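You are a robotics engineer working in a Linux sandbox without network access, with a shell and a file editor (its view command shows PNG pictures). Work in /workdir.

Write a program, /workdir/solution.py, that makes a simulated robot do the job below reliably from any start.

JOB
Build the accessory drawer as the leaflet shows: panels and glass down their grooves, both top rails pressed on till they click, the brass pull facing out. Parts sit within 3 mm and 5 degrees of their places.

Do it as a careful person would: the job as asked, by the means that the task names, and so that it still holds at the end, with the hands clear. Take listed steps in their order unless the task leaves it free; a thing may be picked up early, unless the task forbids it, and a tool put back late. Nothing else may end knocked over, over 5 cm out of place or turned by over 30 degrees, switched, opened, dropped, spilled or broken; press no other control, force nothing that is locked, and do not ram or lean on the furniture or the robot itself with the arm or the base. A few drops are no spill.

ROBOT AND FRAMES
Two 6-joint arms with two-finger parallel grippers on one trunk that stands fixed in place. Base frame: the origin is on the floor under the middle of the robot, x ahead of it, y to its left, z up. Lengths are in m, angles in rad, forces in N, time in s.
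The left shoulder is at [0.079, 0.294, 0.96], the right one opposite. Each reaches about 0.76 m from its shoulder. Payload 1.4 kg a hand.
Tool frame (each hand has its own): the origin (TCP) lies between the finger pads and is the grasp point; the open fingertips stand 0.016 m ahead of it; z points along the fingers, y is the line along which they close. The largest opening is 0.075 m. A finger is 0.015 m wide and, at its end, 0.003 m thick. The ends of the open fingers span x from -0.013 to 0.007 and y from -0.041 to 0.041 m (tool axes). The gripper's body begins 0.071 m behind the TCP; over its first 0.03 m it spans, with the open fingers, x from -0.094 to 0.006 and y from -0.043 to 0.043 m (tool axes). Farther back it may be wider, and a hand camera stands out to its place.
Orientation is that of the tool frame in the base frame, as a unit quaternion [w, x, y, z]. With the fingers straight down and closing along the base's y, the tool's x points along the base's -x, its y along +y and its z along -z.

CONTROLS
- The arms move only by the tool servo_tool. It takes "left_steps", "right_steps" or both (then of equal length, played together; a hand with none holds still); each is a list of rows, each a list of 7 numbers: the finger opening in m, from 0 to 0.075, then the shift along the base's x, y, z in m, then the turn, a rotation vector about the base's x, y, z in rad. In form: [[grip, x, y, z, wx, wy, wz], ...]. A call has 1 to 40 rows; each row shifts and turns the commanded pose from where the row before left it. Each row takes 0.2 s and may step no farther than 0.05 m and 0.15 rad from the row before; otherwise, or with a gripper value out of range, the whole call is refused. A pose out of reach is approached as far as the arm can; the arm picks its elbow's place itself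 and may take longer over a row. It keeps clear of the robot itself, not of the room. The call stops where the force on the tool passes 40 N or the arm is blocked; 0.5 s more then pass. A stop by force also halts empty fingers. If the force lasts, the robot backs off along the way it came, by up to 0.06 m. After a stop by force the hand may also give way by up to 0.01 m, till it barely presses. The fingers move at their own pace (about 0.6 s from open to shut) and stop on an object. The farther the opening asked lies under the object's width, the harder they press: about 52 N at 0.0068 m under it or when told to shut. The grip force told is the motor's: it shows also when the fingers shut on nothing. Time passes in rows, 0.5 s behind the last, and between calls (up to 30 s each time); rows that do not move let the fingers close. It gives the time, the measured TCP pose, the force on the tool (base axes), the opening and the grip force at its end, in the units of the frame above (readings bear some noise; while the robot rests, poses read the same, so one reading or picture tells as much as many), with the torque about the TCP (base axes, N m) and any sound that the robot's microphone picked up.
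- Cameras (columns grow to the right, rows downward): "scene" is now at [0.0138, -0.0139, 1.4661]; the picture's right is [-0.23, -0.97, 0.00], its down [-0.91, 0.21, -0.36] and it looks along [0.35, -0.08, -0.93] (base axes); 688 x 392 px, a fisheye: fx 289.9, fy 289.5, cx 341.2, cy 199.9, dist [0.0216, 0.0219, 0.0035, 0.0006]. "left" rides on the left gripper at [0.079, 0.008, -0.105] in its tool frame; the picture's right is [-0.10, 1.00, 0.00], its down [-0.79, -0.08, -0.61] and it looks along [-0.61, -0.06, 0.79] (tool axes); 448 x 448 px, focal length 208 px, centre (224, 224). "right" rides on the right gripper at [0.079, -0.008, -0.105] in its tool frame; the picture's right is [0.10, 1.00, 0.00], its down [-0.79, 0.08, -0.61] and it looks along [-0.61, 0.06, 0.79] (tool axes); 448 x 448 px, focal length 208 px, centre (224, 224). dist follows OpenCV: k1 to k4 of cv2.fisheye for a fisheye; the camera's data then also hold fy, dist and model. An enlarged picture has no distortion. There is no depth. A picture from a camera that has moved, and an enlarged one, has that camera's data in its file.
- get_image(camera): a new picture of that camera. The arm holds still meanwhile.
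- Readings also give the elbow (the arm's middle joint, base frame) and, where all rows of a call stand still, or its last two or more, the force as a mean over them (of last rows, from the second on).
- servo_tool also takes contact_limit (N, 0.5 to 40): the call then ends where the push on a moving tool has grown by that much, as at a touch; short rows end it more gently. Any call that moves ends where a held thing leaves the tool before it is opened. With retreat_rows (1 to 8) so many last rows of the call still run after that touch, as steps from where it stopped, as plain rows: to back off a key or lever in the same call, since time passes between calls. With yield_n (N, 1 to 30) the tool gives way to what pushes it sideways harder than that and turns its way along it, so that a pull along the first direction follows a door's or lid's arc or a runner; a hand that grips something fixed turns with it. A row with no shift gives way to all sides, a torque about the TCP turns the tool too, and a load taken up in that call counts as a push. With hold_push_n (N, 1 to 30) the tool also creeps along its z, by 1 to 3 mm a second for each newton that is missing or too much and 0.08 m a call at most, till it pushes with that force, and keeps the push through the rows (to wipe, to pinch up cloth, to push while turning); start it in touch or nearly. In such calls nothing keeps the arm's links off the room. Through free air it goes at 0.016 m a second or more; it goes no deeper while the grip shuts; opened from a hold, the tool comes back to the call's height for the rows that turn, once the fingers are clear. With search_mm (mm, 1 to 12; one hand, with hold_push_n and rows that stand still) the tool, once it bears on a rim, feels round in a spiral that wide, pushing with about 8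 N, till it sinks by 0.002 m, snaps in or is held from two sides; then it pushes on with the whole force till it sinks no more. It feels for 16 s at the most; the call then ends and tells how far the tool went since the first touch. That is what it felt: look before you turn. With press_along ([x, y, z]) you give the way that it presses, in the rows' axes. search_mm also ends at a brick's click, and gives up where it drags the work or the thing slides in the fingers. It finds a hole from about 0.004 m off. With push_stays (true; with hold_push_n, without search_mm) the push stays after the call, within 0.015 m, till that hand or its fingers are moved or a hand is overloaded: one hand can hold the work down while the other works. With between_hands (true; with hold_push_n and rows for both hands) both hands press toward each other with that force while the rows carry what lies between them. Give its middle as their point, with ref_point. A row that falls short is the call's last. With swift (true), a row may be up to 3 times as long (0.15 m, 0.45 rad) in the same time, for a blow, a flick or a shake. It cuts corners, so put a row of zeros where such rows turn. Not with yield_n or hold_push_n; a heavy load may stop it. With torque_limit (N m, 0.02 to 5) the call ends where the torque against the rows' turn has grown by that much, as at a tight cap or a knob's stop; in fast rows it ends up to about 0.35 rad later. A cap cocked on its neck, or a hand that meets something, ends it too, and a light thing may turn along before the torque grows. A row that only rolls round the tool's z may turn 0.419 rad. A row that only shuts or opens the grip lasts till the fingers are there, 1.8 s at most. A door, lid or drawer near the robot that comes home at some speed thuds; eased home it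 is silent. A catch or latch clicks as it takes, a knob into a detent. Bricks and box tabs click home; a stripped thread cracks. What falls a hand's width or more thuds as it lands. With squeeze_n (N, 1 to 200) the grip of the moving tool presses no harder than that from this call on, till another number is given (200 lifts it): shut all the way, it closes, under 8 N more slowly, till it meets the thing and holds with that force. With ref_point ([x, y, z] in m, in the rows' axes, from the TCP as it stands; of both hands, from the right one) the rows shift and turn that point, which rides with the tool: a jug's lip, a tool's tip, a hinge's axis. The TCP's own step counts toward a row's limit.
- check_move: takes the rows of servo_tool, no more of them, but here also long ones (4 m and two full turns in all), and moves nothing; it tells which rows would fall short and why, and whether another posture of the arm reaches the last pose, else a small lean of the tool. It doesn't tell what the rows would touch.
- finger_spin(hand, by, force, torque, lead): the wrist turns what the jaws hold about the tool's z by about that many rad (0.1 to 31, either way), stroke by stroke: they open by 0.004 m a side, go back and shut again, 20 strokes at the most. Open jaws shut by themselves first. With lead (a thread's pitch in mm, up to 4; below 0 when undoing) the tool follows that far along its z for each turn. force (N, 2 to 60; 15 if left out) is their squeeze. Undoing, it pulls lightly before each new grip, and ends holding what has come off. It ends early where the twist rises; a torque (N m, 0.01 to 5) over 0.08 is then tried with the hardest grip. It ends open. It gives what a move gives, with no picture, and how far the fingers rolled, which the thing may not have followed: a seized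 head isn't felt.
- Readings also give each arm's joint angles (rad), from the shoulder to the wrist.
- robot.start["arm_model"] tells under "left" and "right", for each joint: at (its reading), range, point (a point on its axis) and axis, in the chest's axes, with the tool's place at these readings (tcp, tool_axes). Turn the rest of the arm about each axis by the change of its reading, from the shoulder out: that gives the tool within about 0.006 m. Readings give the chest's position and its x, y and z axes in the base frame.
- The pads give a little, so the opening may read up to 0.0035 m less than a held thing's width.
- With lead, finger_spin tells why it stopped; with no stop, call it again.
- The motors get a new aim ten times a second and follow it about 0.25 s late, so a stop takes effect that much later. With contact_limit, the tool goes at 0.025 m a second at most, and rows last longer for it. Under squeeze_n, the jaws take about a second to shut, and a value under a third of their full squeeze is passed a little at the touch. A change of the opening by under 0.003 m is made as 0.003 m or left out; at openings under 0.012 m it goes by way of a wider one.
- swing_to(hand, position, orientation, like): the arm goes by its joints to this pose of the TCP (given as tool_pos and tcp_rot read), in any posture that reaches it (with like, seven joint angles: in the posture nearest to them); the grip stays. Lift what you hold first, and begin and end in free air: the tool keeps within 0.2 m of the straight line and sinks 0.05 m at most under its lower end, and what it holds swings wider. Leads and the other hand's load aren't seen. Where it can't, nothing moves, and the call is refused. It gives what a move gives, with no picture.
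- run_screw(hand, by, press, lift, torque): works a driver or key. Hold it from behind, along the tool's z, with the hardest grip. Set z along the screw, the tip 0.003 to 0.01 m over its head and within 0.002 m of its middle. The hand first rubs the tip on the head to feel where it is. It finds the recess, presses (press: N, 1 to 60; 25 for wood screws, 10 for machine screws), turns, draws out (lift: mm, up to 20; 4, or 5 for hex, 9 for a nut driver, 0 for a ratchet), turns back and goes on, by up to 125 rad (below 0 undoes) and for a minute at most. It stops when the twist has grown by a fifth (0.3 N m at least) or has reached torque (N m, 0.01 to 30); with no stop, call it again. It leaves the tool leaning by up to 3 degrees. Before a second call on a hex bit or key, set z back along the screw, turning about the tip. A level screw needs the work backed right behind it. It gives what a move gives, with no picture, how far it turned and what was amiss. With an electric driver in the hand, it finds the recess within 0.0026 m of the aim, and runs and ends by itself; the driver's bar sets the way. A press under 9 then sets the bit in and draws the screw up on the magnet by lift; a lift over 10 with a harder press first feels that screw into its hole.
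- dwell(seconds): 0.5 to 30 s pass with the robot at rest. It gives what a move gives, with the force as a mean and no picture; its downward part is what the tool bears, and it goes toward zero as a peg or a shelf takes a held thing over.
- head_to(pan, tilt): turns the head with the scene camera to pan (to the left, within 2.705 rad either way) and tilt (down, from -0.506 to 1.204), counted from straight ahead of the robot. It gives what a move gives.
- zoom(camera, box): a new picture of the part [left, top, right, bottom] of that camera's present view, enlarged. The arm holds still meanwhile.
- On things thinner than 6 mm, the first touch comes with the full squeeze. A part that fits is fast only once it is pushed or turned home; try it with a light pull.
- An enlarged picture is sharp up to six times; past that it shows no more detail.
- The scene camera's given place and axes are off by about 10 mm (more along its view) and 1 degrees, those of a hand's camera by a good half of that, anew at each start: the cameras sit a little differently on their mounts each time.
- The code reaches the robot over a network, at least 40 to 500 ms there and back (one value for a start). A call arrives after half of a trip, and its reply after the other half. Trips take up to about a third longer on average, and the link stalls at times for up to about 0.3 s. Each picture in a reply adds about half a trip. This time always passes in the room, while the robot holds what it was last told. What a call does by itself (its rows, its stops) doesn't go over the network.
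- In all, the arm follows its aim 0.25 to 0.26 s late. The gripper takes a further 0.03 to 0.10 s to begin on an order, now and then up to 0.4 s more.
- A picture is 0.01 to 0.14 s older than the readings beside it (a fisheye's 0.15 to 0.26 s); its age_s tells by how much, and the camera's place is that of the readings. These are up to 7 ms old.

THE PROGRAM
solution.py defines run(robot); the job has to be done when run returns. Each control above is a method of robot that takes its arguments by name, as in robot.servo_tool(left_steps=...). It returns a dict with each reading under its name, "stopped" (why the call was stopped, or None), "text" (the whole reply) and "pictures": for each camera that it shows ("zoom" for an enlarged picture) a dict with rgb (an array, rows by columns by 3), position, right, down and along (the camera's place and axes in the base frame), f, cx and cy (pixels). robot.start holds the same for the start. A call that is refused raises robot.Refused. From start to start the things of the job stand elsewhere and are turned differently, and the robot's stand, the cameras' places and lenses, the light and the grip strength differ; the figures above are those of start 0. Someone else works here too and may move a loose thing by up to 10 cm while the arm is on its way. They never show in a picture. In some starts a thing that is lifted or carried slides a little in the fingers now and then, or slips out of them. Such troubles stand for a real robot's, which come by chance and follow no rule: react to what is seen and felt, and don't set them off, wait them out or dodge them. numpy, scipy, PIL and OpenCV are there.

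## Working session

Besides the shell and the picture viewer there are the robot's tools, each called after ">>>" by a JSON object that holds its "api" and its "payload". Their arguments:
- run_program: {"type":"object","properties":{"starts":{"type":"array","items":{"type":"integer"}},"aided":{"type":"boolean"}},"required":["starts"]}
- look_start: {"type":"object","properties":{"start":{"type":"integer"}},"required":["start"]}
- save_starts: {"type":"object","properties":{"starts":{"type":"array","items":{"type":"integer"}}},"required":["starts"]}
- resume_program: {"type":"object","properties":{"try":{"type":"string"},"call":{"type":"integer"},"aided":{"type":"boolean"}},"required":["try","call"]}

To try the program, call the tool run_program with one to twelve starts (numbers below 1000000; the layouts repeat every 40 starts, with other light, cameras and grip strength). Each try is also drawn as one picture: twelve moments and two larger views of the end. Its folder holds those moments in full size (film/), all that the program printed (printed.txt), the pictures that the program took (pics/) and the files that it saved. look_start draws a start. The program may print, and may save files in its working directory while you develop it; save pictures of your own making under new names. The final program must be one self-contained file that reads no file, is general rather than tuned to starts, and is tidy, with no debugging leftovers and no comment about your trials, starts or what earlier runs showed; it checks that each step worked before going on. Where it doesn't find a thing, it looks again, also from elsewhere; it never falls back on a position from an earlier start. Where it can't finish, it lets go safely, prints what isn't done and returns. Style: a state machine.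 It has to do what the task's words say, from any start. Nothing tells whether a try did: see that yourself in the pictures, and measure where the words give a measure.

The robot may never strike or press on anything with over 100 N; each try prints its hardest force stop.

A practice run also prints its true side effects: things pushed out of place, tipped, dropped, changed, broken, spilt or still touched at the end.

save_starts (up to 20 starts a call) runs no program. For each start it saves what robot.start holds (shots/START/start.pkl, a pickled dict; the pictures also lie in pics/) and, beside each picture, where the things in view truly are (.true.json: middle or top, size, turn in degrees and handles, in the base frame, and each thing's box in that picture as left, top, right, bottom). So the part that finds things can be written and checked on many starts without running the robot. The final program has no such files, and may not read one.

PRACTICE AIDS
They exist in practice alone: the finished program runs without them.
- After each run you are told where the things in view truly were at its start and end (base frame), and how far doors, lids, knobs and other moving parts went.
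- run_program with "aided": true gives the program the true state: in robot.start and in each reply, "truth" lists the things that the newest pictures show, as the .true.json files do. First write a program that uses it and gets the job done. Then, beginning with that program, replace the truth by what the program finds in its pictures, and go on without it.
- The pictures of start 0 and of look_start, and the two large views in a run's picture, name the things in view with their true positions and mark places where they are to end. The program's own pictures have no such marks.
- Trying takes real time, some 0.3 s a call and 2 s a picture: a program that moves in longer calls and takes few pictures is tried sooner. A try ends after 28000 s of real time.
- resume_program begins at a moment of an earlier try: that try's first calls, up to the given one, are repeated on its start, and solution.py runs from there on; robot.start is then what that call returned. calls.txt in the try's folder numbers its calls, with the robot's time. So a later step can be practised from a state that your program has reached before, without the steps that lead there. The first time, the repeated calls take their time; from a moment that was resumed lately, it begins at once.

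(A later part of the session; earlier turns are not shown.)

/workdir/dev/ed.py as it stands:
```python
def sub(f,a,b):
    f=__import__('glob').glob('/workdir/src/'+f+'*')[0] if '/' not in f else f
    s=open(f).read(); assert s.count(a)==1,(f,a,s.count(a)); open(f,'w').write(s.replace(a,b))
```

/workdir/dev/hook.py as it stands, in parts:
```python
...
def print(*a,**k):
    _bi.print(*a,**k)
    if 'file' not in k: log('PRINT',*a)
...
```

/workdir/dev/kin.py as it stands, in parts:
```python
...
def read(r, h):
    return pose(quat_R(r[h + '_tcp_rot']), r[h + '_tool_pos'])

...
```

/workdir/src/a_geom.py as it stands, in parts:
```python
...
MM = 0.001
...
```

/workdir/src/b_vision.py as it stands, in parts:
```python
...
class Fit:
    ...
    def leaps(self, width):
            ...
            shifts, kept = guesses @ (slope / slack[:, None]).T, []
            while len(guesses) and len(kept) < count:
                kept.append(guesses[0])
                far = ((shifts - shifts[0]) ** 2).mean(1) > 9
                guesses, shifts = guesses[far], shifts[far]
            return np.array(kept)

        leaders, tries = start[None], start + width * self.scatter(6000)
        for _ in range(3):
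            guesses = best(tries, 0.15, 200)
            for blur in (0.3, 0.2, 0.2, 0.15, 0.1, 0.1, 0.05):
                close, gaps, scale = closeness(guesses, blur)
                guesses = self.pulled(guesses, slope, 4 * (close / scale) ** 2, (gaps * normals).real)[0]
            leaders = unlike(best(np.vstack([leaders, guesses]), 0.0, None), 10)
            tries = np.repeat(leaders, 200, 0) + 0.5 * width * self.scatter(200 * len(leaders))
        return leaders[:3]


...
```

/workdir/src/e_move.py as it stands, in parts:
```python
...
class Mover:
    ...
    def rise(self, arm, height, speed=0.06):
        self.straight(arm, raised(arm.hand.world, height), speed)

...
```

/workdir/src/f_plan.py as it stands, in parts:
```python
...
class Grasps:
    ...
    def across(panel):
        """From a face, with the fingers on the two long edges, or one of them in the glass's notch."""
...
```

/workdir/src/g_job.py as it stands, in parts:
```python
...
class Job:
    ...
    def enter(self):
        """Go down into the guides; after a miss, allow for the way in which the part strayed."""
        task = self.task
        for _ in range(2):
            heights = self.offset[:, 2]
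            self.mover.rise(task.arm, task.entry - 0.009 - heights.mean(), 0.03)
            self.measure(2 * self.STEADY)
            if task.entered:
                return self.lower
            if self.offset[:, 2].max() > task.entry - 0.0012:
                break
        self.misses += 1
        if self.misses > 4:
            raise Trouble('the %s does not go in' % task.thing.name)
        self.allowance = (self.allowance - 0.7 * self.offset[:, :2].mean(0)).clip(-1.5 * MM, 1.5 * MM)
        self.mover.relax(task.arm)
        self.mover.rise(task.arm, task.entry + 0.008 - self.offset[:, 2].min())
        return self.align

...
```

```bash
cd /workdir && grep -n "in_guides" -n src/*.py; sed -n 1,135p src/d_world.py
```

```text
src/d_world.py:67:    def in_guides(self, frame, entry):
src/f_plan.py:99:        return self.base is not None and self.thing.in_guides(self.over_goal(0), self.entry)
src/f_plan.py:373:            if part.in_guides(drawer @ seat @ turn, part.ENTRY):
# ---------------------------------------------------------------- what is known of the scene

HALF_TURN = spot(0, 0, 0, 180)


class Drawer(Body):
    name = 'drawer floor'
    doubt = DOUBT = spread([0, 0, 1.5], [5, 5, 0])
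    DEPTH = 0.037
    fallen = False

    def __init__(self):
        super().__init__(drawer_shape())
        self.failures = []


class Part(Body):
    """A loose part, and the seats in the drawer that it may take.

    DOUBT: how well its pose is known when it is first seen.
    TILTS: yaw, pitch and roll in which it may rest, in degrees.
    RESTS: rolls in which it may be laid down, upright first, each with a cost.
    DEPTH: how far the fingers reach down beside it.
    ENTRY: its height over the seat when the guides begin to take it.
    PLAY: how far off it may be then, lengthwise and across.
    SURE: the share of its edges that must show for it to count as found.
    """
    TURNS = [np.eye(4), HALF_TURN]
    RESTS = [(0, 0)]
    CLICKS = False
    SURE = 0.7
    rack = None
    fallen = False

    def __init__(self, name, shape, seats):
        super().__init__(shape)
        self.name, self.seats = name, seats
        self.ends = shape.half * [[-1, 0, -1], [1, 0, -1]]
        self.half_lying = shape.half
        self.found = False
        self.done = False
        self.failures = []

    @property
    def doubt(self):
        return self.DOUBT

    def lying_at(self, place, last):
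        """Poses in which the part may lie at this place (x, y, yaw) after it left the pose `last`, and their doubt."""
        return self.tilted(flat_pose(*place, BOARD_TOP + self.half_lying[2])), self.DOUBT

    def lookalikes(self):
        """Other poses with nearly the same outline, which must not be taken for the present one."""
        return []

    def cues(self, plan):
        """What marks the part on a plan besides its outline, and where."""
        return 0, []

    def colour_suits(self, view):
        return 1

    def offset_from(self, frame):
        """How far the two ends of the part's underside are from where they would be in that pose."""
        return apply(inv(frame) @ self.world, self.ends) - self.ends

    def in_guides(self, frame, entry):
        """Whether the part is on its way down to that pose from the height `entry` over it, or there."""
        offset = self.offset_from(frame)
        return abs(offset[:, :2]).max() < 0.004 and -0.004 < offset[:, 2].max() < entry - 0.004

    def guided_doubt(self):
        """How the part may lie in its guides."""
        length, _, height = self.shape.half / MM
        return spread(np.array([0.3 / height, 1.5 / length, 0.3 / length]) / DEG, [0.4, 0.3, 2.5])

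    def slide_doubt(self):
        """How the part may have slid between the fingers that hold it."""
        to_own = twist_map(self.local)
        return to_own @ spread([0, 5, 0], [4, 0, 0.3 * self.DEPTH / MM]) @ to_own.T

    def end_boxes(self):
        box = block(-0.03, 0.03, -0.02, 0.02, -0.04, min(2 * self.shape.half[2], 0.075))
        return [apply(self.world, box + end) for end in self.ends]

    def tilted(self, frame):
        turns = Rotation.from_euler('ZYX', self.TILTS, degrees=True).as_matrix()
        return [pose(rot_z(yaw_of(frame)) @ turn, frame[:3, 3]) for turn in turns]

    def resting(self, roll):
        """The part's pose when it touches a level plane, rolled by so many degrees."""
        frame = pose(rot_x(roll * DEG))
        return raised(frame, -apply(frame, self.shape.hull)[:, 2].min())

    def failures_here(self):
        return [task for task in self.failures if near(task.origin, self.world, 360, 30)]


class Panel(Part):
    DOUBT = spread([2, 0.3, 1.5], [6, 4, 0.5])
    DROPPED = spread([7, 3, 3], 6)
    TILTS = [(0, 0, 0), (0, 0, 6), (0, 0, -6)]
    DEPTH, ENTRY, PLAY = 0.03, 0.072, np.array([1.0, 0.8]) * MM
    SURE = 0.6
    UPRIGHT = np.cos(16 * DEG)

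    def __init__(self, name, shape, seats, rack):
        super().__init__(name, shape, seats)
        self.rack = rack
        self.half_lying = np.array([shape.half[0], shape.half[2], 0.011])

    @property
    def fallen(self):
        return self.found and self.world[2, 2] < self.UPRIGHT

    @property
    def doubt(self):
        return self.DROPPED if self.fallen or self.parent else self.DOUBT

    def likeness(self, colours):
        return (tinge(colours, GREEN) if self.shape.clear else colours.min(-1) / 60 - 1.8).clip(0, 1)

    def cues(self, plan):
        alongs = self.shape.half[0] / MM * np.array([-0.85, -0.3, 0.3, 0.85])
        return self.likeness(plan.colour), list(product(alongs, (-20, 20)))

    def colour_suits(self, view):
        return 1 if self.world[2, 2] > self.UPRIGHT else min(1, 0.4 + self.likeness(view.colours(self, 0.7)).mean())

    def tilted(self, frame):
        if frame[2, 2] > self.UPRIGHT:
            return super().tilted(frame)
        return [frame @ pose(rot_x(roll * DEG)) for roll in (0, 18, -18, 36, -36)]

    def lying_at(self, place, last):
```

```bash
cd /workdir && cat dev/enters.py; python3 dev/enters.py '02[8]' 1 | tail -60
```

```text
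import glob,re,sys,numpy as np,collections
C=collections.Counter()
for f in sorted(glob.glob('runs/'+sys.argv[1]+'*/dbg.txt')):
    st=None; seq=[]; name=''
    def flush():
        global seq
        if seq:
            k=sum(s.startswith('E') for s in seq); C[name.split()[-1],k]+=1
            if k>int(sys.argv[2]): print(f.split('/')[1],name,' '.join(seq))
        seq=[]
    for l in open(f):
        if l.startswith('TASK'): flush(); name=re.match(r'TASK (.*?) (left|right)',l).group(1)
        m=re.match(r'\d+ \d+s ([A-Z_]+)',l)
        if m:
            st=m.group(1)
            if st=='ALIGN' and seq: seq.append('|')
        m=re.search(r'OFF \[(.*?)\].*lead \[(.*?)\]',l)
        if m and st in('LOWER','ENTER'):
            o=[float(x) for x in m.group(1).split()]; seq.append('%s%.0f/%.0f(%s)'%(st[0],o[2],o[5],m.group(2).split()[2][:-1]))
    flush()
print(sorted(C.items()))
028_start69 first top rail E6/7(-2) E2/3(-4) L1/2(-10)
028_start71 second top rail E5/4(-3) E2/1(-4)
028_start72 back panel E67/68(-4) E62/63(-4) L-0/3(-8) L-0/3(-14) L-0/-0(-17)
028_start72 glass pane E65/69(-3) E63/67(-4) L0/4(-10) L0/0(-14)
028_start72 second top rail E12/9(-9) | E9/9(-13) | E7/6(-9) E2/1(-10)
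028_start73 first side panel E68/73(-3) | E68/70(-5) E59/61(-2) L0/2(-7) L0/2(-11) L-0/-0(-15)
028_start73 glass pane E64/68(-5) E61/64(-4) L0/3(-9) L0/2(-14)
028_start74 second side panel E68/69(-7) E66/69(-11) | E68/69(-10) E67/69(-15) | E68/68(-6) E67/68(-10) L33/55(-57) | E64/66(-2) L20/44(-40)
028_start74 first top rail E7/7(-9) E1/0(-9)
028_start75 brass pull E12/12(-7) E2/2(-3) L1/1(-8)
028_start76 first side panel E68/70(0) E64/66(-1) L1/4(-7) L1/4(-13) L1/3(-19)
028_start76 first top rail E9/7(-10) | E1/3(-4)
028_start77 first side panel E68/70(-7) E61/62(-6) L0/2(-11) L0/2(-16) L0/-0(-20)
028_start77 first top rail E10/9(-3) | E5/3(-1) E2/0(-3)
028_start78 back panel E66/68(1) E64/65(1) L-0/1(-3)
[(('pane', 1), 10), (('pane', 2), 2), (('panel', 1), 31), (('panel', 2), 4), (('panel', 3), 1), (('panel', 7), 1), (('pull', 1), 11), (('pull', 2), 1), (('rail', 1), 18), (('rail', 2), 4), (('rail', 3), 1), (('rail', 4), 1)]
```

```bash
cd /workdir && awk '/TASK second side/{f=1} /TASK glass/{f=0} f' runs/028_start74/dbg.txt | cut -c1-210 | grep -v "^ *obs" | head -150
```

```text
TASK second side panel left to drawer floor take (-3.9 0.0 23.0 | y180.0 p14.0 r180.0) goal (139.0 0.0 51.6 | y90.0 p0.0 r0.0) ()
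180 246s APPROACH
   182 obs l[-1.9 -0.7 3.0|-11.6 -17.7 1.7] M 80 T 97 d[1.0 0.0 0.2|-1.1 1.5 0.0]
183 258s DESCEND
   185 obs l[-1.9 -0.6 3.2|-11.6 -18.2 1.7] M 82 T 79 d[-0.5 0.0 -0.2|0.7 -0.6 0.0]
   187 obs l[-1.8 -0.6 3.3|-11.9 -18.4 2.0] M 82 T 82 d[-0.2 0.0 -0.0|0.1 0.0 0.0]
187 263s GRASP
   grip 0.0073
188 265s LIFT
   191 obs l[-2.0 -0.6 3.2|-11.5 -18.8 2.1] M 86/81 T 93/90 d[0.1 -0.1 0.0|0.3 -0.4 -0.6]
191 267s CARRY
   194 obsn l[-1.4 2.2 3.0|-9.8 16.0 5.6] M 64/88 T 42/97 d[0.6 0.2 -0.1|-0.4 0.2 -0.3]
194 276s WATCH
   lookout (257.0 -330.5 904.0 | y-175.9 p11.1 r134.9)
   197 obs r[2.5 -1.9 -3.5|0.1 -19.8 -12.0] M 79
197 286s ALIGN
   200 obs r[2.4 -2.0 -3.6|0.4 -19.7 -12.0] M 83/91/84 T 86/89/85 d[-0.3 0.1 0.0|-5.8 0.7 -0.8]
      OFF [ -7.5   5.9 101.7  -7.5   7.4  98.1] roll -0.0 lead [ 0. -0. -0.] inhand [0.3 0.2 -0.0|-6.9 0.5 -4.6]
   204 obs r[2.6 -1.9 -3.6|0.4 -19.6 -12.1] M 85/90/84 T 84/86/83 d[0.1 0.0 0.0|-0.2 0.5 -0.2]
      OFF [-0.9  1.7 83.2 -0.9  1.2 82.5] roll -0.2 lead [-1. -1. -2.] inhand [0.4 0.2 0.0|-7.1 1.1 -4.7]
   208 obs r[2.6 -1.9 -3.6|0.2 -19.5 -12.2] M 84/85/84 T 88/85/82 d[0.0 0.0 -0.0|-0.1 0.0 0.0]
      OFF [-0.4  0.4 76.4 -0.4 -0.3 76.8] roll 0.0 lead [-2. -1. -2.] inhand [0.4 0.2 -0.0|-7.2 1.1 -4.7]
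208 292s ENTER
   212 obs r[2.6 -1.9 -3.6|0.2 -19.5 -12.3] M 87/84/84 T 90/83/82 d[-0.1 0.0 -0.1|0.1 -0.0 -0.1]
      OFF [ 1.3  0.4 67.5  1.3 -0.2 69.3] roll 0.2 lead [-1.  0. -7.] inhand [0.3 0.3 -0.1|-7.1 1.1 -4.8]
   216 obs r[2.6 -1.9 -3.6|0.2 -19.5 -12.3] M 87/89/80 T 88/85/82 d[0.2 -0.0 0.0|-0.0 -0.4 0.4]
      OFF [ 1.4  0.6 65.8  1.4 -0.1 68.9] roll 0.5 lead [ -2.  -0. -11.] inhand [0.5 0.2 -0.0|-7.1 0.6 -4.4]
218 303s ALIGN
   221 obs r[2.6 -1.8 -3.6|0.2 -19.5 -12.3] M 84/88/85 T 87/87/87 d[-0.2 0.2 -0.1|-0.0 -0.3 -0.8]
      OFF [ 0.3  0.7 79.4  0.3 -1.1 81.9] roll 0.3 lead [-0. -1.  0.] inhand [0.4 0.4 -0.1|-7.2 0.4 -5.2]
   225 obs r[2.6 -1.8 -3.6|0.2 -19.5 -12.3] M 81/86/85 T 84/84/82 d[0.1 -0.0 -0.1|0.0 -0.3 -0.1]
      OFF [ 0.5  1.7 80.4  0.5  0.7 82.4] roll 0.3 lead [-1.  0. -5.] inhand [0.5 0.4 -0.2|-7.1 0.1 -5.4]
   229 obs r[2.6 -1.8 -3.6|0.2 -19.4 -12.3] M 85/90/84 T 88/84/83 d[0.0 -0.0 0.1|0.0 0.6 0.1]
      OFF [-1.4  0.3 77.6 -1.4  0.7 77.1] roll 0.1 lead [-1. -0. -5.] inhand [0.5 0.4 -0.0|-7.1 0.7 -5.3]
229 308s ENTER
   233 obs r[2.6 -1.8 -3.6|0.1 -19.4 -12.3] M 84/85/84 T 89/81/79 d[0.0 -0.1 -0.0|-0.0 0.4 0.2]
      OFF [-0.   0.8 67.8 -0.1  1.2 68.7] roll 0.3 lead [ -1.   1. -10.] inhand [0.5 0.3 -0.1|-7.1 1.2 -5.0]
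   237 obs r[2.6 -1.8 -3.6|0.1 -19.4 -12.3] M 84/87/84 T 90/83/79 d[-0.0 -0.0 0.1|0.0 0.0 0.1]
      OFF [ 0.4  0.9 67.3  0.4  1.2 68.8] roll 0.3 lead [ -1.   1. -15.] inhand [0.5 0.3 -0.0|-7.1 1.2 -5.0]
239 318s ALIGN
   242 obs r[2.6 -1.8 -3.7|0.2 -19.4 -12.3] M 84/87/83 T 86/83/82 d[0.0 0.1 -0.0|-0.0 -0.6 -0.5]
      OFF [-1.2  1.6 79.9 -1.2  0.6 80.5] roll 0.2 lead [-1. -1.  0.] inhand [0.5 0.3 -0.0|-7.1 0.6 -5.4]
   246 obs r[2.6 -1.8 -3.7|0.2 -19.4 -12.3] M 84/85/83 T 87/83/82 d[-0.0 0.0 -0.0|-0.0 0.5 -0.1]
      OFF [-0.4  0.3 78.9 -0.4  0.5 79.7] roll 0.1 lead [-1. -0. -3.] inhand [0.5 0.3 -0.1|-7.1 1.1 -5.5]
   250 obs r[2.6 -1.8 -3.7|0.2 -19.5 -12.3] M 87/85/81 T 88/86/82 d[-0.1 -0.0 0.2|-0.1 0.1 0.4]
      OFF [-2.4 -0.8 76.  -2.4 -0.5 75.6] roll 0.0 lead [-2. -1. -1.] inhand [0.4 0.3 0.1|-7.3 1.1 -5.1]
250 323s ENTER
   254 obs r[2.6 -1.8 -3.6|0.2 -19.5 -12.3] M 88/85/84 T 89/82/79 d[0.2 0.0 -0.2|0.2 0.2 -0.0]
      OFF [-1.7 -0.6 67.7 -1.7 -0.3 68.2] roll 0.1 lead [-2. -1. -6.] inhand [0.6 0.3 -0.1|-7.1 1.3 -5.2]
   258 obs r[2.6 -1.8 -3.6|0.2 -19.5 -12.4] M 89/87/83 T 90/84/80 d[0.0 -0.1 -0.0|0.1 0.4 0.3]
      OFF [-1.8 -0.5 66.6 -1.8 -0.3 67.8] roll 0.3 lead [ -1.  -1. -10.] inhand [0.6 0.2 -0.1|-7.1 1.7 -4.8]
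258 328s LOWER
   262 obsW r[2.5 -1.8 -3.6|-0.4 -19.2 -10.8] M 86/92/84 T 69/76/81 d[0.7 -6.6 0.1|-0.8 -0.5 0.3]
      OFF [ 4.2 -0.  32.9  2.8  0.  55.1] roll 0.7 lead [ -2. -10. -57.] inhand [0.4 -6.4 -0.1|2.5 2.8 -4.6]
PRINT lower: the left hand is held up
262 333s RECOVER
   grip 0.0073
263 336s REGAIN
   269 best drawer floor 0.89 (381.9 -167.2 748.0 | y168.9 p0.0 r0.0)
   271 obsn l[-1.6 2.2 2.9|-8.9 15.4 6.8] M 57/85 T 21/88 d[-0.3 -1.5 1.3|0.9 -1.0 -2.5]
271 345s CARRY
   274 obsn l[-1.6 2.1 3.1|-9.8 15.5 4.1] M 60/86 T 22/85 d[0.0 -0.4 0.2|0.2 -0.1 -0.6]
274 352s WATCH
   lookout (257.4 -331.4 904.0 | y-175.9 p11.1 r134.9)
   277 obs r[2.5 -2.0 -3.6|-0.1 -19.6 -11.6] M 81
277 362s ALIGN
   280 obs r[2.5 -1.9 -3.6|0.1 -19.7 -11.6] M 87/76/85 T 42/89/87 d[-0.1 -0.5 -1.4|-4.4 -1.0 1.7]
      OFF [ -0.4   0.7 107.8  -0.5  -3.4 113.3] roll -0.0 lead [ 0.  0. -0.] inhand [0.1 -8.8 -0.1|-0.7 0.6 -6.5]
   284 obs r[2.5 -1.9 -3.5|0.1 -19.6 -11.7] M 89/78/85 T 45/83/79 d[0.3 -0.2 0.1|-0.2 0.3 0.2]
      OFF [-0.1  0.4 81.  -0.1 -0.7 82. ] roll 0.0 lead [ 1. -0. -0.] inhand [0.4 -9.0 0.1|-0.9 0.9 -6.3]
   288 obs r[2.5 -1.9 -3.5|0.1 -19.6 -11.7] M 91/80/83 T 53/79/75 d[0.0 -0.2 0.1|-0.2 0.7 0.3]
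      OFF [-0.2  1.  77.2 -0.2  1.5 76.8] roll 0.4 lead [ 0. -0. -1.] inhand [0.4 -9.2 0.1|-1.1 1.6 -6.1]
   292 obs r[2.5 -1.9 -3.5|0.1 -19.6 -11.8] M 91/79/83 T 57/82/76 d[0.0 -0.2 -0.0|-0.2 -0.1 0.2]
      OFF [-0.1  0.8 76.5 -0.1  1.3 76.5] roll 0.3 lead [-0.  0. -0.] inhand [0.4 -9.4 0.1|-1.3 1.5 -5.9]
   296 obs r[2.5 -1.9 -3.5|0.1 -19.6 -11.8] M 91/80/84 T 62/86/79 d[0.0 -0.2 -0.2|-0.1 0.1 0.1]
      OFF [-0.3 -1.1 75.9 -0.3 -0.7 76.9] roll -0.2 lead [ 0. -0. -0.] inhand [0.4 -9.6 -0.0|-1.5 1.6 -5.8]
296 373s ENTER
   300 obs r[2.5 -1.9 -3.5|0.1 -19.7 -11.9] M 91/77/82 T 77/82/78 d[0.1 -0.6 0.0|-0.1 -0.1 0.3]
      OFF [-0.2 -1.4 63.9 -0.2 -1.  66.4] roll -0.3 lead [ 0. -0. -2.] inhand [0.5 -10.2 -0.0|-1.6 1.5 -5.6]
300 376s LOWER
   304 obsW r[2.5 -1.9 -3.6|-0.1 -19.4 -10.7] M 92/86/86 T 33/73/80 d[1.0 -6.7 0.0|3.6 -0.1 -2.5]
      OFF [ 9.1  0.5 20.2  7.5  0.5 44.5] roll 1.0 lead [ -0.  -7. -40.] inhand [1.1 -16.9 0.1|9.8 2.8 -6.2]
PRINT lower: the left hand is held up
304 381s RECOVER
   grip 0.0073
305 384s REGAIN
   311 best drawer floor 0.94 (382.0 -167.3 748.0 | y168.9 p0.0 r0.0)
   313 obsn l[-1.8 2.2 3.1|-10.6 16.1 4.0] M 68/80 T 23/21 d[0.3 -0.0 0.5|0.2 -0.4 0.3]
PRINT regain: the second side panel does not show in the hand
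313 393s RECOVER
   grip 0.0073
314 400s REGAIN
   317 best drawer floor 0.93 (382.0 -167.3 748.0 | y168.9 p0.0 r0.0)
   319 obsn l[-1.8 2.1 3.2|-10.8 16.2 4.0] M 72/79 T 33/16 d[0.1 -0.1 -0.1|0.2 -0.2 0.1]
PRINT regain: the second side panel does not show in the hand
319 400s RECOVER
   grip 0.0073
320 405s REGAIN
   323 best drawer floor 0.93 (382.0 -167.3 748.0 | y168.9 p0.0 r0.0)
   325 obsn l[-1.8 2.0 3.1|-10.8 16.1 4.0] M 65/77 T 27/17 d[0.1 -0.2 -0.1|0.1 -0.2 0.3]
PRINT regain: the second side panel does not show in the hand
325 405s RECOVER
   grip 0.0073
326 411s PUT_BACK
327 418s LAY_DOWN
329 422s RELEASE
   grip 0.0322
332 428s LOOK_ROUND
   336 best drawer floor 0.90 (382.0 -167.5 748.0 | y168.9 p0.0 r0.0)
   337 best second side panel 0.46 (474.7 111.3 794.7 | y-0.1 p0.1 r9.5)
   338 best second side panel 0.47 (464.5 115.4 783.7 | y-0.2 p0.0 r9.8)
   339 best second side panel 0.57 (444.8 107.4 783.6 | y-0.2 p0.1 r9.8)
   340 best second side panel 0.99 (474.9 148.5 762.6 | y179.8 p0.2 r95.9)
   341 best glass pane 0.89 (435.4 -380.2 783.3 | y-0.2 p-0.1 r-0.3)
   342 best first top rail 0.98 (512.2 204.7 759.6 | y178.9 p-3.9 r0.0)
   343 best second top rail 0.96 (357.8 -533.4 759.0 | y165.1 p5.0 r-0.0)
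   344 best brass pull 0.68 (325.6 123.4 757.4 | y-178.2 p-2.1 r10.5)
   344 best brass pull 0.68 (325.6 123.4 757.4 | y-178.2 p-2.1 r10.5)
344 432s PLAN
TASK second side panel left to None take (91.2 11.8 0.0 | y-28.0 p0.0 r90.0)
344 432s APPROACH
   347 obsn l[-1.2 -0.2 3.1|-13.0 -15.0 10.5] M 73/64 T 91/88 d[-0.1 0.0 0.3|0.9 1.7 -0.3]
348 455s STRADDLE
   350 obs l[-1.5 -0.2 3.5|-13.2 -16.8 8.9] M 73 T 91 d[-0.2 -0.0 -0.1|-0.5 0.6 0.5]
   352 obs l[-1.6 -0.3 3.4|-12.9 -16.6 8.9] M 73 T 91 d[-0.1 0.0 -0.1|-0.2 0.1 -0.0]
   354 obs l[-1.6 -0.3 3.5|-12.7 -16.8 9.1] M 73 T 91 d[-0.0 0.0 -0.1|-0.0 0.1 0.1]
   356 obsn l[-1.5 -0.3 3.5|-13.1 -16.7 9.0] M 71 T 92 d[0.0 0.0 -0.1|0.0 0.1 0.0]
   358 obsn l[-1.7 -0.4 3.2|-13.6 -16.0 9.0] M 69 T 92 d[0.0 0.0 -0.0|-0.1 0.1 -0.5]
   360 obsn l[-1.7 -0.3 3.3|-13.4 -16.1 9.3] M 70 T 90 d[-0.0 -0.0 -0.1|0.1 0.2 0.3]
   362 obsn l[-1.4 -0.3 3.5|-12.9 -16.8 9.1] M 68 T 96 d[0.0 0.0 -0.1|-0.2 -0.1 0.1]
362 474s GRASP
   grip 0.0703
363 477s LIFT
   366 obs l[-1.6 -0.3 3.5|-13.0 -16.5 8.6] M 76/78 T 91/69 d[0.0 -0.0 0.6|1.0 -0.6 0.1]
366 479s CARRY
366 479s OFFER
   lookout (422.4 -15.4 943.3 | y12.8 p9.4 r107.7)
   371 obs l[1.4 0.7 1.8|11.7 4.5 23.0] M 81/84 T 82/97 d[-0.5 0.6 -0.1|-2.6 -1.0 -0.5]
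371 491s APPROACH
TASK second side panel right to drawer floor take (-5.7 0.0 23.1 | y180.0 p21.0 r180.0) goal (139.0 0.0 51.6 | y-90.0 p0.0 r0.0) ()
   meeting (355.5 -84.8 939.2 | y39.4 p0.5 r20.1)
   374 obs r[1.8 -3.0 -2.0|0.2 -15.2 -8.1] M 78/84 T 76/96 d[0.0 0.0 -0.0|-0.4 0.1 0.1]
375 502s DESCEND
   377 obs r[1.6 -3.0 -2.2|0.1 -14.2 -7.9] M 79 T 84 d[0.4 0.0 0.2|0.5 -0.4 0.2]
   379 obs r[1.7 -3.1 -2.1|-1.0 -15.3 -7.7] M 82 T 89 d[0.0 0.1 0.0|0.0 0.3 0.2]
379 507s GRASP
   grip 0.0073
   grip 0.0749
383 521s LIFT
   386 obs r[1.6 -3.2 -2.0|0.3 -14.6 -6.6] M 85/83 T 90/94 d[-0.1 0.1 0.1|0.3 0.0 -0.0]
```

```bash
cd /workdir && python3 dev/enters.py '02[0-8]' 0 | grep -E "panel|pane " | python3 -c "
import sys,re,collections
H=collections.defaultdict(lambda:[0,0])
for l in sys.stdin:
    for m in re.finditer(r'E(-?\d+)/(-?\d+)\((-?\d+)\) L(-?\d+)/(-?\d+)\((-?\d+)\)',l):
        a,b,c,d,e,f=map(int,m.groups())
        bad=max(d,e)>10
        H[max(a,b)][bad]+=1
        if bad: print(l.strip()[:200])
for k in sorted(H): print(k,H[k])
"
```

```text
028_start74 second side panel E68/69(-7) E66/69(-11) | E68/69(-10) E67/69(-15) | E68/68(-6) E67/68(-10) L33/55(-57) | E64/66(-2) L20/44(-40)
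028_start74 second side panel E68/69(-7) E66/69(-11) | E68/69(-10) E67/69(-15) | E68/68(-6) E67/68(-10) L33/55(-57) | E64/66(-2) L20/44(-40)
60 [3, 0]
61 [2, 0]
62 [10, 0]
63 [27, 0]
64 [75, 0]
65 [58, 0]
66 [57, 1]
67 [31, 0]
68 [19, 1]
```

```bash
cd /workdir && sed -n 135,215p src/d_world.py; sed -n 360,385p src/f_plan.py
```

```text
    def lying_at(self, place, last):
        """A panel topples with its top edge away from where its lower edge was."""
        frame = flat_pose(*place, BOARD_TOP + 0.018)
        side = np.copysign(1, apply(inv(frame) @ last, self.ends)[:, 1].mean())
        return self.tilted(frame @ pose(rot_x(side * 90 * DEG))), self.DROPPED

    def lookalikes(self):
        return [self.world @ pose(rot_y(np.pi))] if self.shape.clear and self.world[2, 2] < self.UPRIGHT else []


class Rail(Part):
    DOUBT = spread([12, 3, 2], [5, 5, 5])
    TILTS = [(0, 0, 0), (0, 5, 0), (0, -5, 0), (0, 0, 28), (0, 0, -28), (0, 0, 90)]
    RESTS = [(0, 0), (48, 20)]
    DEPTH, ENTRY, PLAY = 0.011, 0.009, np.array([0.6, 0.6]) * MM
    CLICKS = True

    def cues(self, plan):
        return plan.hole_map(), [(x, 0) for x in HOLES]


class Pull(Part):
    DOUBT = spread([7, 3, 5], [4, 4, 4])
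    TILTS = [(yaw, 0, roll) for yaw in (0, 180) for roll in (4, 16, 32, 90, -90, 180)]
    RESTS = [(16, 0), (38, 2), (-22, 2), (105, 25), (-108, 25)]
    DEPTH, ENTRY, PLAY = 0.012, 0.0144, np.array([1.2, 0.7]) * MM
    TURNS = [np.eye(4)]
    SURE = 0.45

    @staticmethod
    def brassy(colours):
        """Brass is a deeper yellow than wood."""
        red, green, blue = np.moveaxis(colours + 10, -1, 0)
        return (np.log(green / blue * np.sqrt(green / red)) / 0.25 - 1.1).clip(0, 1)

    def likeness(self, colours):
        """The pull's top may glint white."""
        return np.maximum(self.brassy(colours), (colours[..., 1] / 20 - 11).clip(0, 1))

    def cues(self, plan):
        return self.likeness(plan.colour), [(-15, 0), (15, 0)]

    def lookalikes(self):
        return [self.world @ HALF_TURN]

    def colour_suits(self, view):
        middle, rim = view.colours(self, 0.7), view.colours(self, 1)
        return 0.4 + min(0.6, self.likeness(middle).mean(), 8 * self.brassy(rim).mean())


def drawer_parts():
    """The parts in the leaflet's order."""
    level = FLOOR_TOP + PANEL_HALF
    sides = [spot(x, 0, level, 90) for x in (139, -139)]
    rails = [spot(x, 0, POST_TOP + 6, 90) for x in (139, -139)]
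    return [Panel('back panel', panel_shape(133), [spot(0, 99, level)], spot(280, 0, PANEL_HALF, 90)),
            Panel('first side panel', panel_shape(93), sides, spot(-215, 30, PANEL_HALF, 90)),
            Panel('second side panel', panel_shape(93), sides, spot(-280, 30, PANEL_HALF, 90)),
            Panel('glass pane', glass_shape(), [spot(0, -99, level)], spot(215, 0, PANEL_HALF, 90)),
            Rail('first top rail', rail_shape(), rails),
            Rail('second top rail', rail_shape(), rails),
            Pull('brass pull', pull_shape(), [spot(0, -105.9, level + PANEL_HALF - 11.4)])]


class World:
    """Takes pictures, and keeps the poses of the hands and of all things up to date."""
    AREA = ((0.16, 0.8), (-0.8, 0.65))

    def __init__(self, robot):
        self.robot = robot
        self.arms = [Arm(name, robot.start) for name in HANDS]
        self.head = Body()
        self.board = Body(board_shape())
        self.drawer = Drawer()
        self.parts = drawer_parts()
        self.glass = self.parts[3]
        self.table = Body(table_shape())
        self.trunk = Body(trunk_shape())
        self.backdrop = Body(backdrop_shape(), self.board)
        self.clicks = 0

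        path, in_the_way = self.best_drawer_path(hemmed_in)
        for part in in_the_way:
            transfer = self.to_board(part, part.seats, self.world.board.world @ path[-1])[1]
            if transfer:
                return transfer
        self.drags += len(path) > 1
        return self.drag_along(path) if len(path) > 1 else None

    def next_transfer(self):
        """What to move next, or None if there is no way."""
        world, self.picks = self.world, {}
        part, drawer = world.to_do[0], world.drawer.world
        for seat, turn in product(world.free_seats(part), part.TURNS):
            if part.in_guides(drawer @ seat @ turn, part.ENTRY):
                return self.to_seat(part, [seat @ turn])[1]
        efforts = self.shared_efforts(part, drawer[None])[:, 0]
        if part is world.parts[0] or max(efforts.min(), self.least_pick(part) * (not part.fallen)) > 2 * self.EXTRA_MOVE:
            transfer = self.make_room()
            if transfer:
                return transfer
        seat = world.free_seats(part)[efforts.argmin()]
        options = [self.to_seat(part, seat @ part.TURNS)]
        if options[0][0] > self.EXTRA_MOVE and not isinstance(part, Panel):
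            options.append(self.to_board(part, [seat], drawer))
        if options[0][0] > (4 * self.EXTRA_MOVE if part.fallen else self.HOPELESS) and isinstance(part, Panel):
            options += self.pick_up(part)
```

```bash
cd /workdir && python3 - <<'E'
exec(open('dev/ed.py').read())
sub('d_', """    PLAY: how far off it may be then, lengthwise and across.
""", """    PLAY: how far off it may be then, lengthwise and across.
    MOUTH: how much deeper it must be to have passed the guides' lead-in.
""")
sub('d_', """    CLICKS = False
    SURE = 0.7
""", """    MOUTH = 0.004
    CLICKS = False
    SURE = 0.7
""")
sub('d_', "offset[:, 2].max() < entry - 0.004", "offset[:, 2].max() < entry - self.MOUTH")
sub('d_', """np.array([1.0, 0.8]) * MM
    SURE = 0.6
""", """np.array([1.0, 0.8]) * MM
    MOUTH = 0.007
    SURE = 0.6
""")
sub('g_', """        for _ in range(2):
            heights = self.offset[:, 2]
            self.mover.rise(task.arm, task.entry - 0.009 - heights.mean(), 0.03)
""", """        for _ in range(3):
            self.mover.rise(task.arm, task.entry - task.thing.MOUTH - 0.005 - self.offset[:, 2].mean(), 0.03)
""")
E
dev/mk; sed -n 215,502p src/d_world.py
```

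```text
        self.trunk = Body(trunk_shape())
        self.backdrop = Body(backdrop_shape(), self.board)
        self.clicks = 0

    @property
    def things(self):
        return [self.board, self.drawer] + [part for part in self.parts if part.found]

    @property
    def to_do(self):
        return [part for part in self.parts if not part.done]

    def other(self, arm):
        return self.arms[1 - self.arms.index(arm)]

    def obstacles(self, *apart):
        return [self.table, self.trunk, self.backdrop] + [t for t in self.things if not any(t.rides_on(b) for b in apart)]

    def free_seats(self, part):
        return [seat for seat in part.seats
                if not any(other.done and near(other.local, seat, 360, 10) for other in self.parts)]

    def listen(self, reply):
        self.clicks += any(word in str(reply.get('heard')) for word in ('snap', 'click'))
        return reply

    def update(self, reading):
        self.listen(reading)
        for arm in self.arms:
            arm.update(reading)

    # pictures

    def zoom(self, name, box):
        return self.listen(self.robot.zoom(camera=name, box=[int(v) for v in box]))['pictures']['zoom']

    def close_view(self, points, arm=None):
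        """An enlarged picture of these points, from the head or from a hand."""
        name, camera = (arm.name, arm.camera) if arm else ('scene', self.head)
        lens = self.robot.start['pictures'][name]
        size = np.array(lens['rgb'].shape[1::-1])
        pixels = np.clip(to_pixels(lens, apply(inv(camera.world), points)), 0, size)
        low, high = pixels.min(0), pixels.max(0)
        half = int(np.clip((high - low).max() / 2 + 6, 40, size.min() / 2))
        middle = np.clip((low + high) // 2, half, size - half)
        return View(self.zoom(name, np.r_[middle - half, middle + half]), camera)

    def hand_views(self, arm, thing=None):
        """The hand camera's picture, and an enlarged one if they are meant to show the small pull."""
        views = [View(self.listen(self.robot.get_image(camera=arm.name))['pictures'][arm.name], arm.camera)]
        if isinstance(thing, Pull):
            views.append(self.close_view(apply(thing.world, 1.8 * thing.shape.box), arm))
        return views

    def overview(self):
        return [View(self.zoom('scene', (x, 100, x + 175, 275)), self.head) for x in (130, 260, 390)]

    # fitting

    def fit(self, views, bodies, unknowns):
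        return Fit(views, bodies, unknowns, sum((arm.bodies for arm in self.arms), self.things + [self.trunk]))

    def best_pose(self, body, frames, doubt, views):
        """Fit the body from each of these poses and keep the best, in doubt the first; returns its support."""
        results = []
        for enough in (-np.inf, 0.75):
            for frame in frames:
                body.expect(frame, doubt)
                support = self.fit(views, [body], [body]).search(enough).support()
                merit = support + 0.03 * (not results) - 0.1 * (body.world[2, 2] < 0.5)
                results.append((merit, support, frame, (body.local, body.cov)))
            _, support, frame, state = max(results, key=lambda result: result[0])
            frames = [frame] if support < 0.75 else []
        body.expect(*state)
        return support

    def resting_pose(self, part, frames, doubt, views):
        """Fit the part, and slide it along the line of sight until it rests on something; returns its support."""
        support = self.best_pose(part, frames, doubt, views)
        if isinstance(part, Pull) and support < 0.65 and part.colour_suits(views[0]) > 0.7:
            self.best_pose(part, [part.world] + part.tilted(part.world), doubt, views)
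        if part.lookalikes():
            support = self.best_pose(part, [part.world] + part.lookalikes(), doubt / 9, views)
        sight = (part.world - views[0].camera.world)[:3, 3]
        steps = np.arange(-25, 15, 0.25)[:, None] * MM * sight / norm(sight)
        gaps = clearance(part.hull + steps[:, None], self.obstacles(part))
        if isinstance(part, Panel):
            sunk = -MM - clearance(part.hull + steps[:, None], [self.table] + self.marks())
            gaps = np.maximum(sunk, gaps - 6 * MM).clip(0)
        misfit = abs(gaps) + 0.15 * norm(steps)
        part.local = shift(*steps[misfit.argmin()]) @ part.local
        adrift = isinstance(part, Panel) and misfit.min() > 1.5 * MM
        return support * (0.5 if adrift else part.colour_suits(views[0]))

    def observe(self, views, marks, thing=None, doubts=None):
        """Fit the thing, and the hands that took the pictures, against the marks.

        Each has a narrow doubt, and a wide one for when the narrow one explains little.
        Returns how well the thing shows, and how well the marks show to the camera that sees them worst.
        """
        cameras = [view.camera for view in views]
        arms = [arm for arm in self.arms if arm.camera in cameras]
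        unknowns = {arm.hand: (arm.hand.cov, arm.hand.cov + 4 * arm.DRIFT) for arm in arms}
        if self.head in cameras:
            unknowns[self.drawer] = self.drawer.DOUBT / 30, self.drawer.DOUBT / 4
        if thing:
            unknowns[thing] = doubts
        starts, results = [body.local for body in unknowns], []
        for wide in (0, 1):
            for (body, choice), start in zip(unknowns.items(), starts):
                body.expect(start, choice[wide])
            fit = self.fit(views, marks + [thing] * bool(thing and thing not in marks), list(unknowns)).search(0.8 if len(views) > 2 else 0.9)
            shows = (fit.support(thing and [thing]),
                     min(fit.support(marks, [view for view in views if view.camera is camera]) for camera in cameras))
            results.append((fit.support() - 0.04 * wide, shows, [dict(vars(body)) for body in unknowns]))
            if min(shows) > 0.72:
                break
        _, shows, states = max(results, key=lambda result: result[0])
        for body, state in zip(unknowns, states):
            vars(body).update(state)
        for arm in arms:
            arm.learn() if shows[1] > 0.45 else arm.predict()
        return shows

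    # finding things

    def calibrate_hand(self, arm):
        """Find how the hand's camera sits on its mount, from the outline of the fingers."""
        view = View(self.zoom(arm.name, (110, 130, 340, 360)), arm.camera)
        if Fit([view], arm.fingers, [arm.camera], [arm.hand]).search().support() < 0.7:
            arm.camera.expect(arm.camera.prior, arm.camera.prior_cov)
            return False
        arm.camera.loosen(spread(0.02, 0.1))
        return True

    def find_board(self, views):
        """The board lies level, so it also tells how the head camera sits."""
        self.head.expect(told_pose(views[0].lens), spread(1, [8, 8, 14]))
        plan = Plan(views, BOARD_TOP, self.AREA, 6 * MM)
        mat = tinge(plan.colour, -AMBER), list(product((-410, -370, 370, 410), (-130, 0, 130)))
        for place in plan.find((437.5, 167.5), -AMBER, np.arange(-110, -69) * DEG, 3, *mat):
            self.head.local = self.head.prior
            self.board.expect(flat_pose(*place), spread([0, 0, 2], [20, 20, 0]))
            if Fit(views, [self.board], [self.head, self.board], []).search().support() > 0.52:
                return True
        return False

    def find_drawer(self, views):
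        yaw = yaw_of(self.drawer.world)
        plan = Plan(views, BOARD_TOP + 0.01, self.AREA, 5 * MM)
        frames = [flat_pose(*place) for place in plan.find((150, 110), -DARK, yaw + np.arange(-90, 90, 2) * DEG, 4)]
        return self.best_pose(self.drawer, frames + [self.drawer.world], spread([0, 0, 3], [9, 9, 0]), views) > 0.5

    def tell_front(self):
        """The glass has the narrower grooves."""
        frame = self.drawer.world
        views = [self.close_view(apply(frame, block(x - 15, x + 15, y - 15, y + 15, 0, PIN_TOP) * MM))
                 for x in (-139, 139) for y in (-99, 99)]
        supports = [self.best_pose(self.drawer, [frame @ turn], self.drawer.DOUBT / 80, views) for turn in Part.TURNS]
        self.drawer.local = frame @ Part.TURNS[np.argmax(supports)]
        return np.ptp(supports) > 0.02

    def guesses(self, part, views):
        """Sets of poses in which the part might rest, each with a doubt: as it was or in a seat below, in its rack, elsewhere."""
        last, half = part.world, part.half_lying
        if part.found:
            seats = [self.drawer.world @ seat for seat in self.free_seats(part)]
            yield [last] + part.tilted(last) + [seat for seat in seats if norm((seat - last)[:2, 3]) < 0.015], part.doubt
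        if part.rack is not None:
            rack = self.board.world @ part.rack
            yield part.tilted(rack), part.DOUBT
            yield [rack @ shift(along) for along in (0, 0.02, -0.02)], part.DROPPED
        plan = Plan(views, BOARD_TOP + 2 * half[2], self.AREA, 2.5 * MM)
        standing = [ground.blocks[1:] for ground in (self.board, self.drawer, self.backdrop)]
        others = [other.blocks for other in self.parts if other.found and other is not part]
        plan.blank(views[0].camera.world[:3, 3], np.concatenate(standing + others))
        tint = -DARK if part.shape.tint is None else part.shape.tint
        for place in plan.find(half[:2] / MM, tint, np.arange(0, np.pi, 2 * MM / half[0]), 4, *part.cues(plan)):
            yield part.lying_at(place, last)

    def find_part(self, part, views, arm=None):
        """Look closely at each place where the part might be; places where it was sought in vain count less."""
        part.attach(None)
        best = (-np.inf, part.local)
        for rank, (frames, doubt) in enumerate(self.guesses(part, views)):
            support = self.resting_pose(part, frames, doubt, [self.close_view(apply(frames[0], part.shape.box), arm)])
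            merit = support - 0.15 * len(part.failures_here()) - 0.04 * rank
            if support > part.SURE and merit > best[0]:
                best = merit, part.local
            if merit > max(part.SURE + 0.1, 0.6) + 0.17 * bool(part.failures):
                break
        part.found, part.local = best[0] > -np.inf, best[1]
        return part.found

    def survey(self):
        """Find the board, the drawer and the panels, which together fix the head camera's place."""
        views = self.overview()
        if not (self.find_board(views) and self.find_drawer(views)):
            return False
        level = [self.drawer] + [part for part in self.to_do if isinstance(part, Panel) and self.find_part(part, views)]
        for thing in level:
            thing.loosen(spread([0, 0, 0.5], [4, 4, 0]))
        fit = self.fit(views, [self.board] + level, [self.head, self.board] + level).refine()
        return fit.support([self.board]) > 0.58 and (self.parts[0].done or self.tell_front())

    def follow_drawer(self, views):
        drawer, last = self.drawer, self.drawer.local
        if self.best_pose(drawer, [last], drawer.DOUBT, views) > 0.8 or self.find_drawer(views):
            return True
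        drawer.local = last
        return False

    def follow_board(self, views):
        self.board.expect(self.board.local, spread([0, 0, 0.2], [1, 1, 0]))
        return self.fit(views, [self.board], [self.board]).refine(1.0).support() > 0.5

    def refresh(self):
        """Follow what has moved, and search for what is missing; returns whether the drawer and the board are seen."""
        views = self.overview()
        if not (self.follow_drawer(views) and self.follow_board(views)):
            return False
        for part in self.to_do:
            self.find_part(part, views)
        return True

    # looking closely

    def marks(self, thing=None):
        """What stands fast, to place the hands by; the thing looked at counts only if it is held."""
        fast = [self.board, self.drawer] + [part for part in self.parts if part.done]
        return [mark for mark in fast if mark is not thing] + [thing] * bool(thing and thing.parent)

    def locate(self, arm):
        """Place the hand by its own picture; returns how well the marks show."""
        return self.observe(self.hand_views(arm), self.marks())[1]

    def glance(self, arm, thing, doubt):
        """Place the hand and the thing by the hand's own picture; returns how well the thing shows."""
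        return self.observe(self.hand_views(arm, thing), self.marks(thing), thing, (doubt, doubt))[0]

    def examine(self, arm, thing):
        """A first look from the hand at the thing that it is to take; returns how well that shows."""
        if isinstance(thing, Panel) and (thing.failures or thing.fallen or thing.parent):
            views = self.hand_views(arm) + [self.close_view(thing.box)]
            shows = self.observe(views, self.marks(thing), thing, (thing.DROPPED / 2, 2 * thing.DROPPED))[0]
            if thing.lookalikes() and not thing.parent:
                shows = self.best_pose(thing, [thing.world] + thing.lookalikes(), thing.DROPPED / 50, views)
            return shows
        if not isinstance(thing, Pull):
            return self.glance(arm, thing, thing.DOUBT / 2)
        whole, close = self.hand_views(arm, thing)
        self.observe([whole], self.marks())
        return self.resting_pose(thing, [thing.world] + thing.tilted(thing.world), thing.DOUBT, [close])

    def see_load(self, arm):
        """Find how the part lies in the hand; returns how well it and the marks show."""
        part = arm.load
        views = self.hand_views(arm, part) + [self.close_view(np.vstack([part.box, self.drawer.box]))]
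        pinched = spread(0.7, 0.6)
        return self.observe(views, self.marks(part), part, [pinched + part.slide_doubt() * k for k in (0.05, 1)])

    def confirm(self, part, arms):
        """Whether the part, seen by all cameras, suits its believed pose better than a reversed or tipped one."""
        believed = part.local
        views = [self.close_view(apply(part.world, 1.8 * part.shape.box), arm) for arm in [None] + arms]
        rolls = [0] if part.parent else [0, 20, -20]
        frames = [believed @ turn @ pose(rot_x(roll * DEG)) for roll, turn in product(rolls, Part.TURNS)]
        self.best_pose(part, frames, part.DOUBT / 9, views)
        return near(believed, part.local, 6, 3)

    def compare(self, task, watcher, doubt=None):
        """Place the part against its goal, from the head and from a watching hand.

        Without a doubt given, the part is taken to be in its guides. Returns how well all shows.
        """
        part, holder = task.thing, task.thing.parent
        wide = spread(1, 3) + (part.slide_doubt() if holder else 0)
        if doubt is None:
            lifted = to_twist(inv(task.over_goal(0)) @ part.world) * [0, 1, 0, 0, 0, 1]
            part.parent, part.local, doubt = task.base, task.goal @ from_twist(lifted), part.guided_doubt()
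        boxes, marks, views = part.end_boxes(), [task.base], []
        if isinstance(part, Pull):
            boxes, marks = [np.vstack(boxes)] + self.glass.end_boxes(), [task.base, self.glass]
            views = [self.close_view(boxes[0], task.arm)]
            task.arm.loosen(spread(0.3, np.sqrt(doubt[5, 5]) / MM))
        views += [self.close_view(np.vstack(boxes))] + [self.close_view(box, watcher) for box in boxes]
        shows = self.observe(views, marks, part, (doubt, wide))
        part.attach(holder)
```

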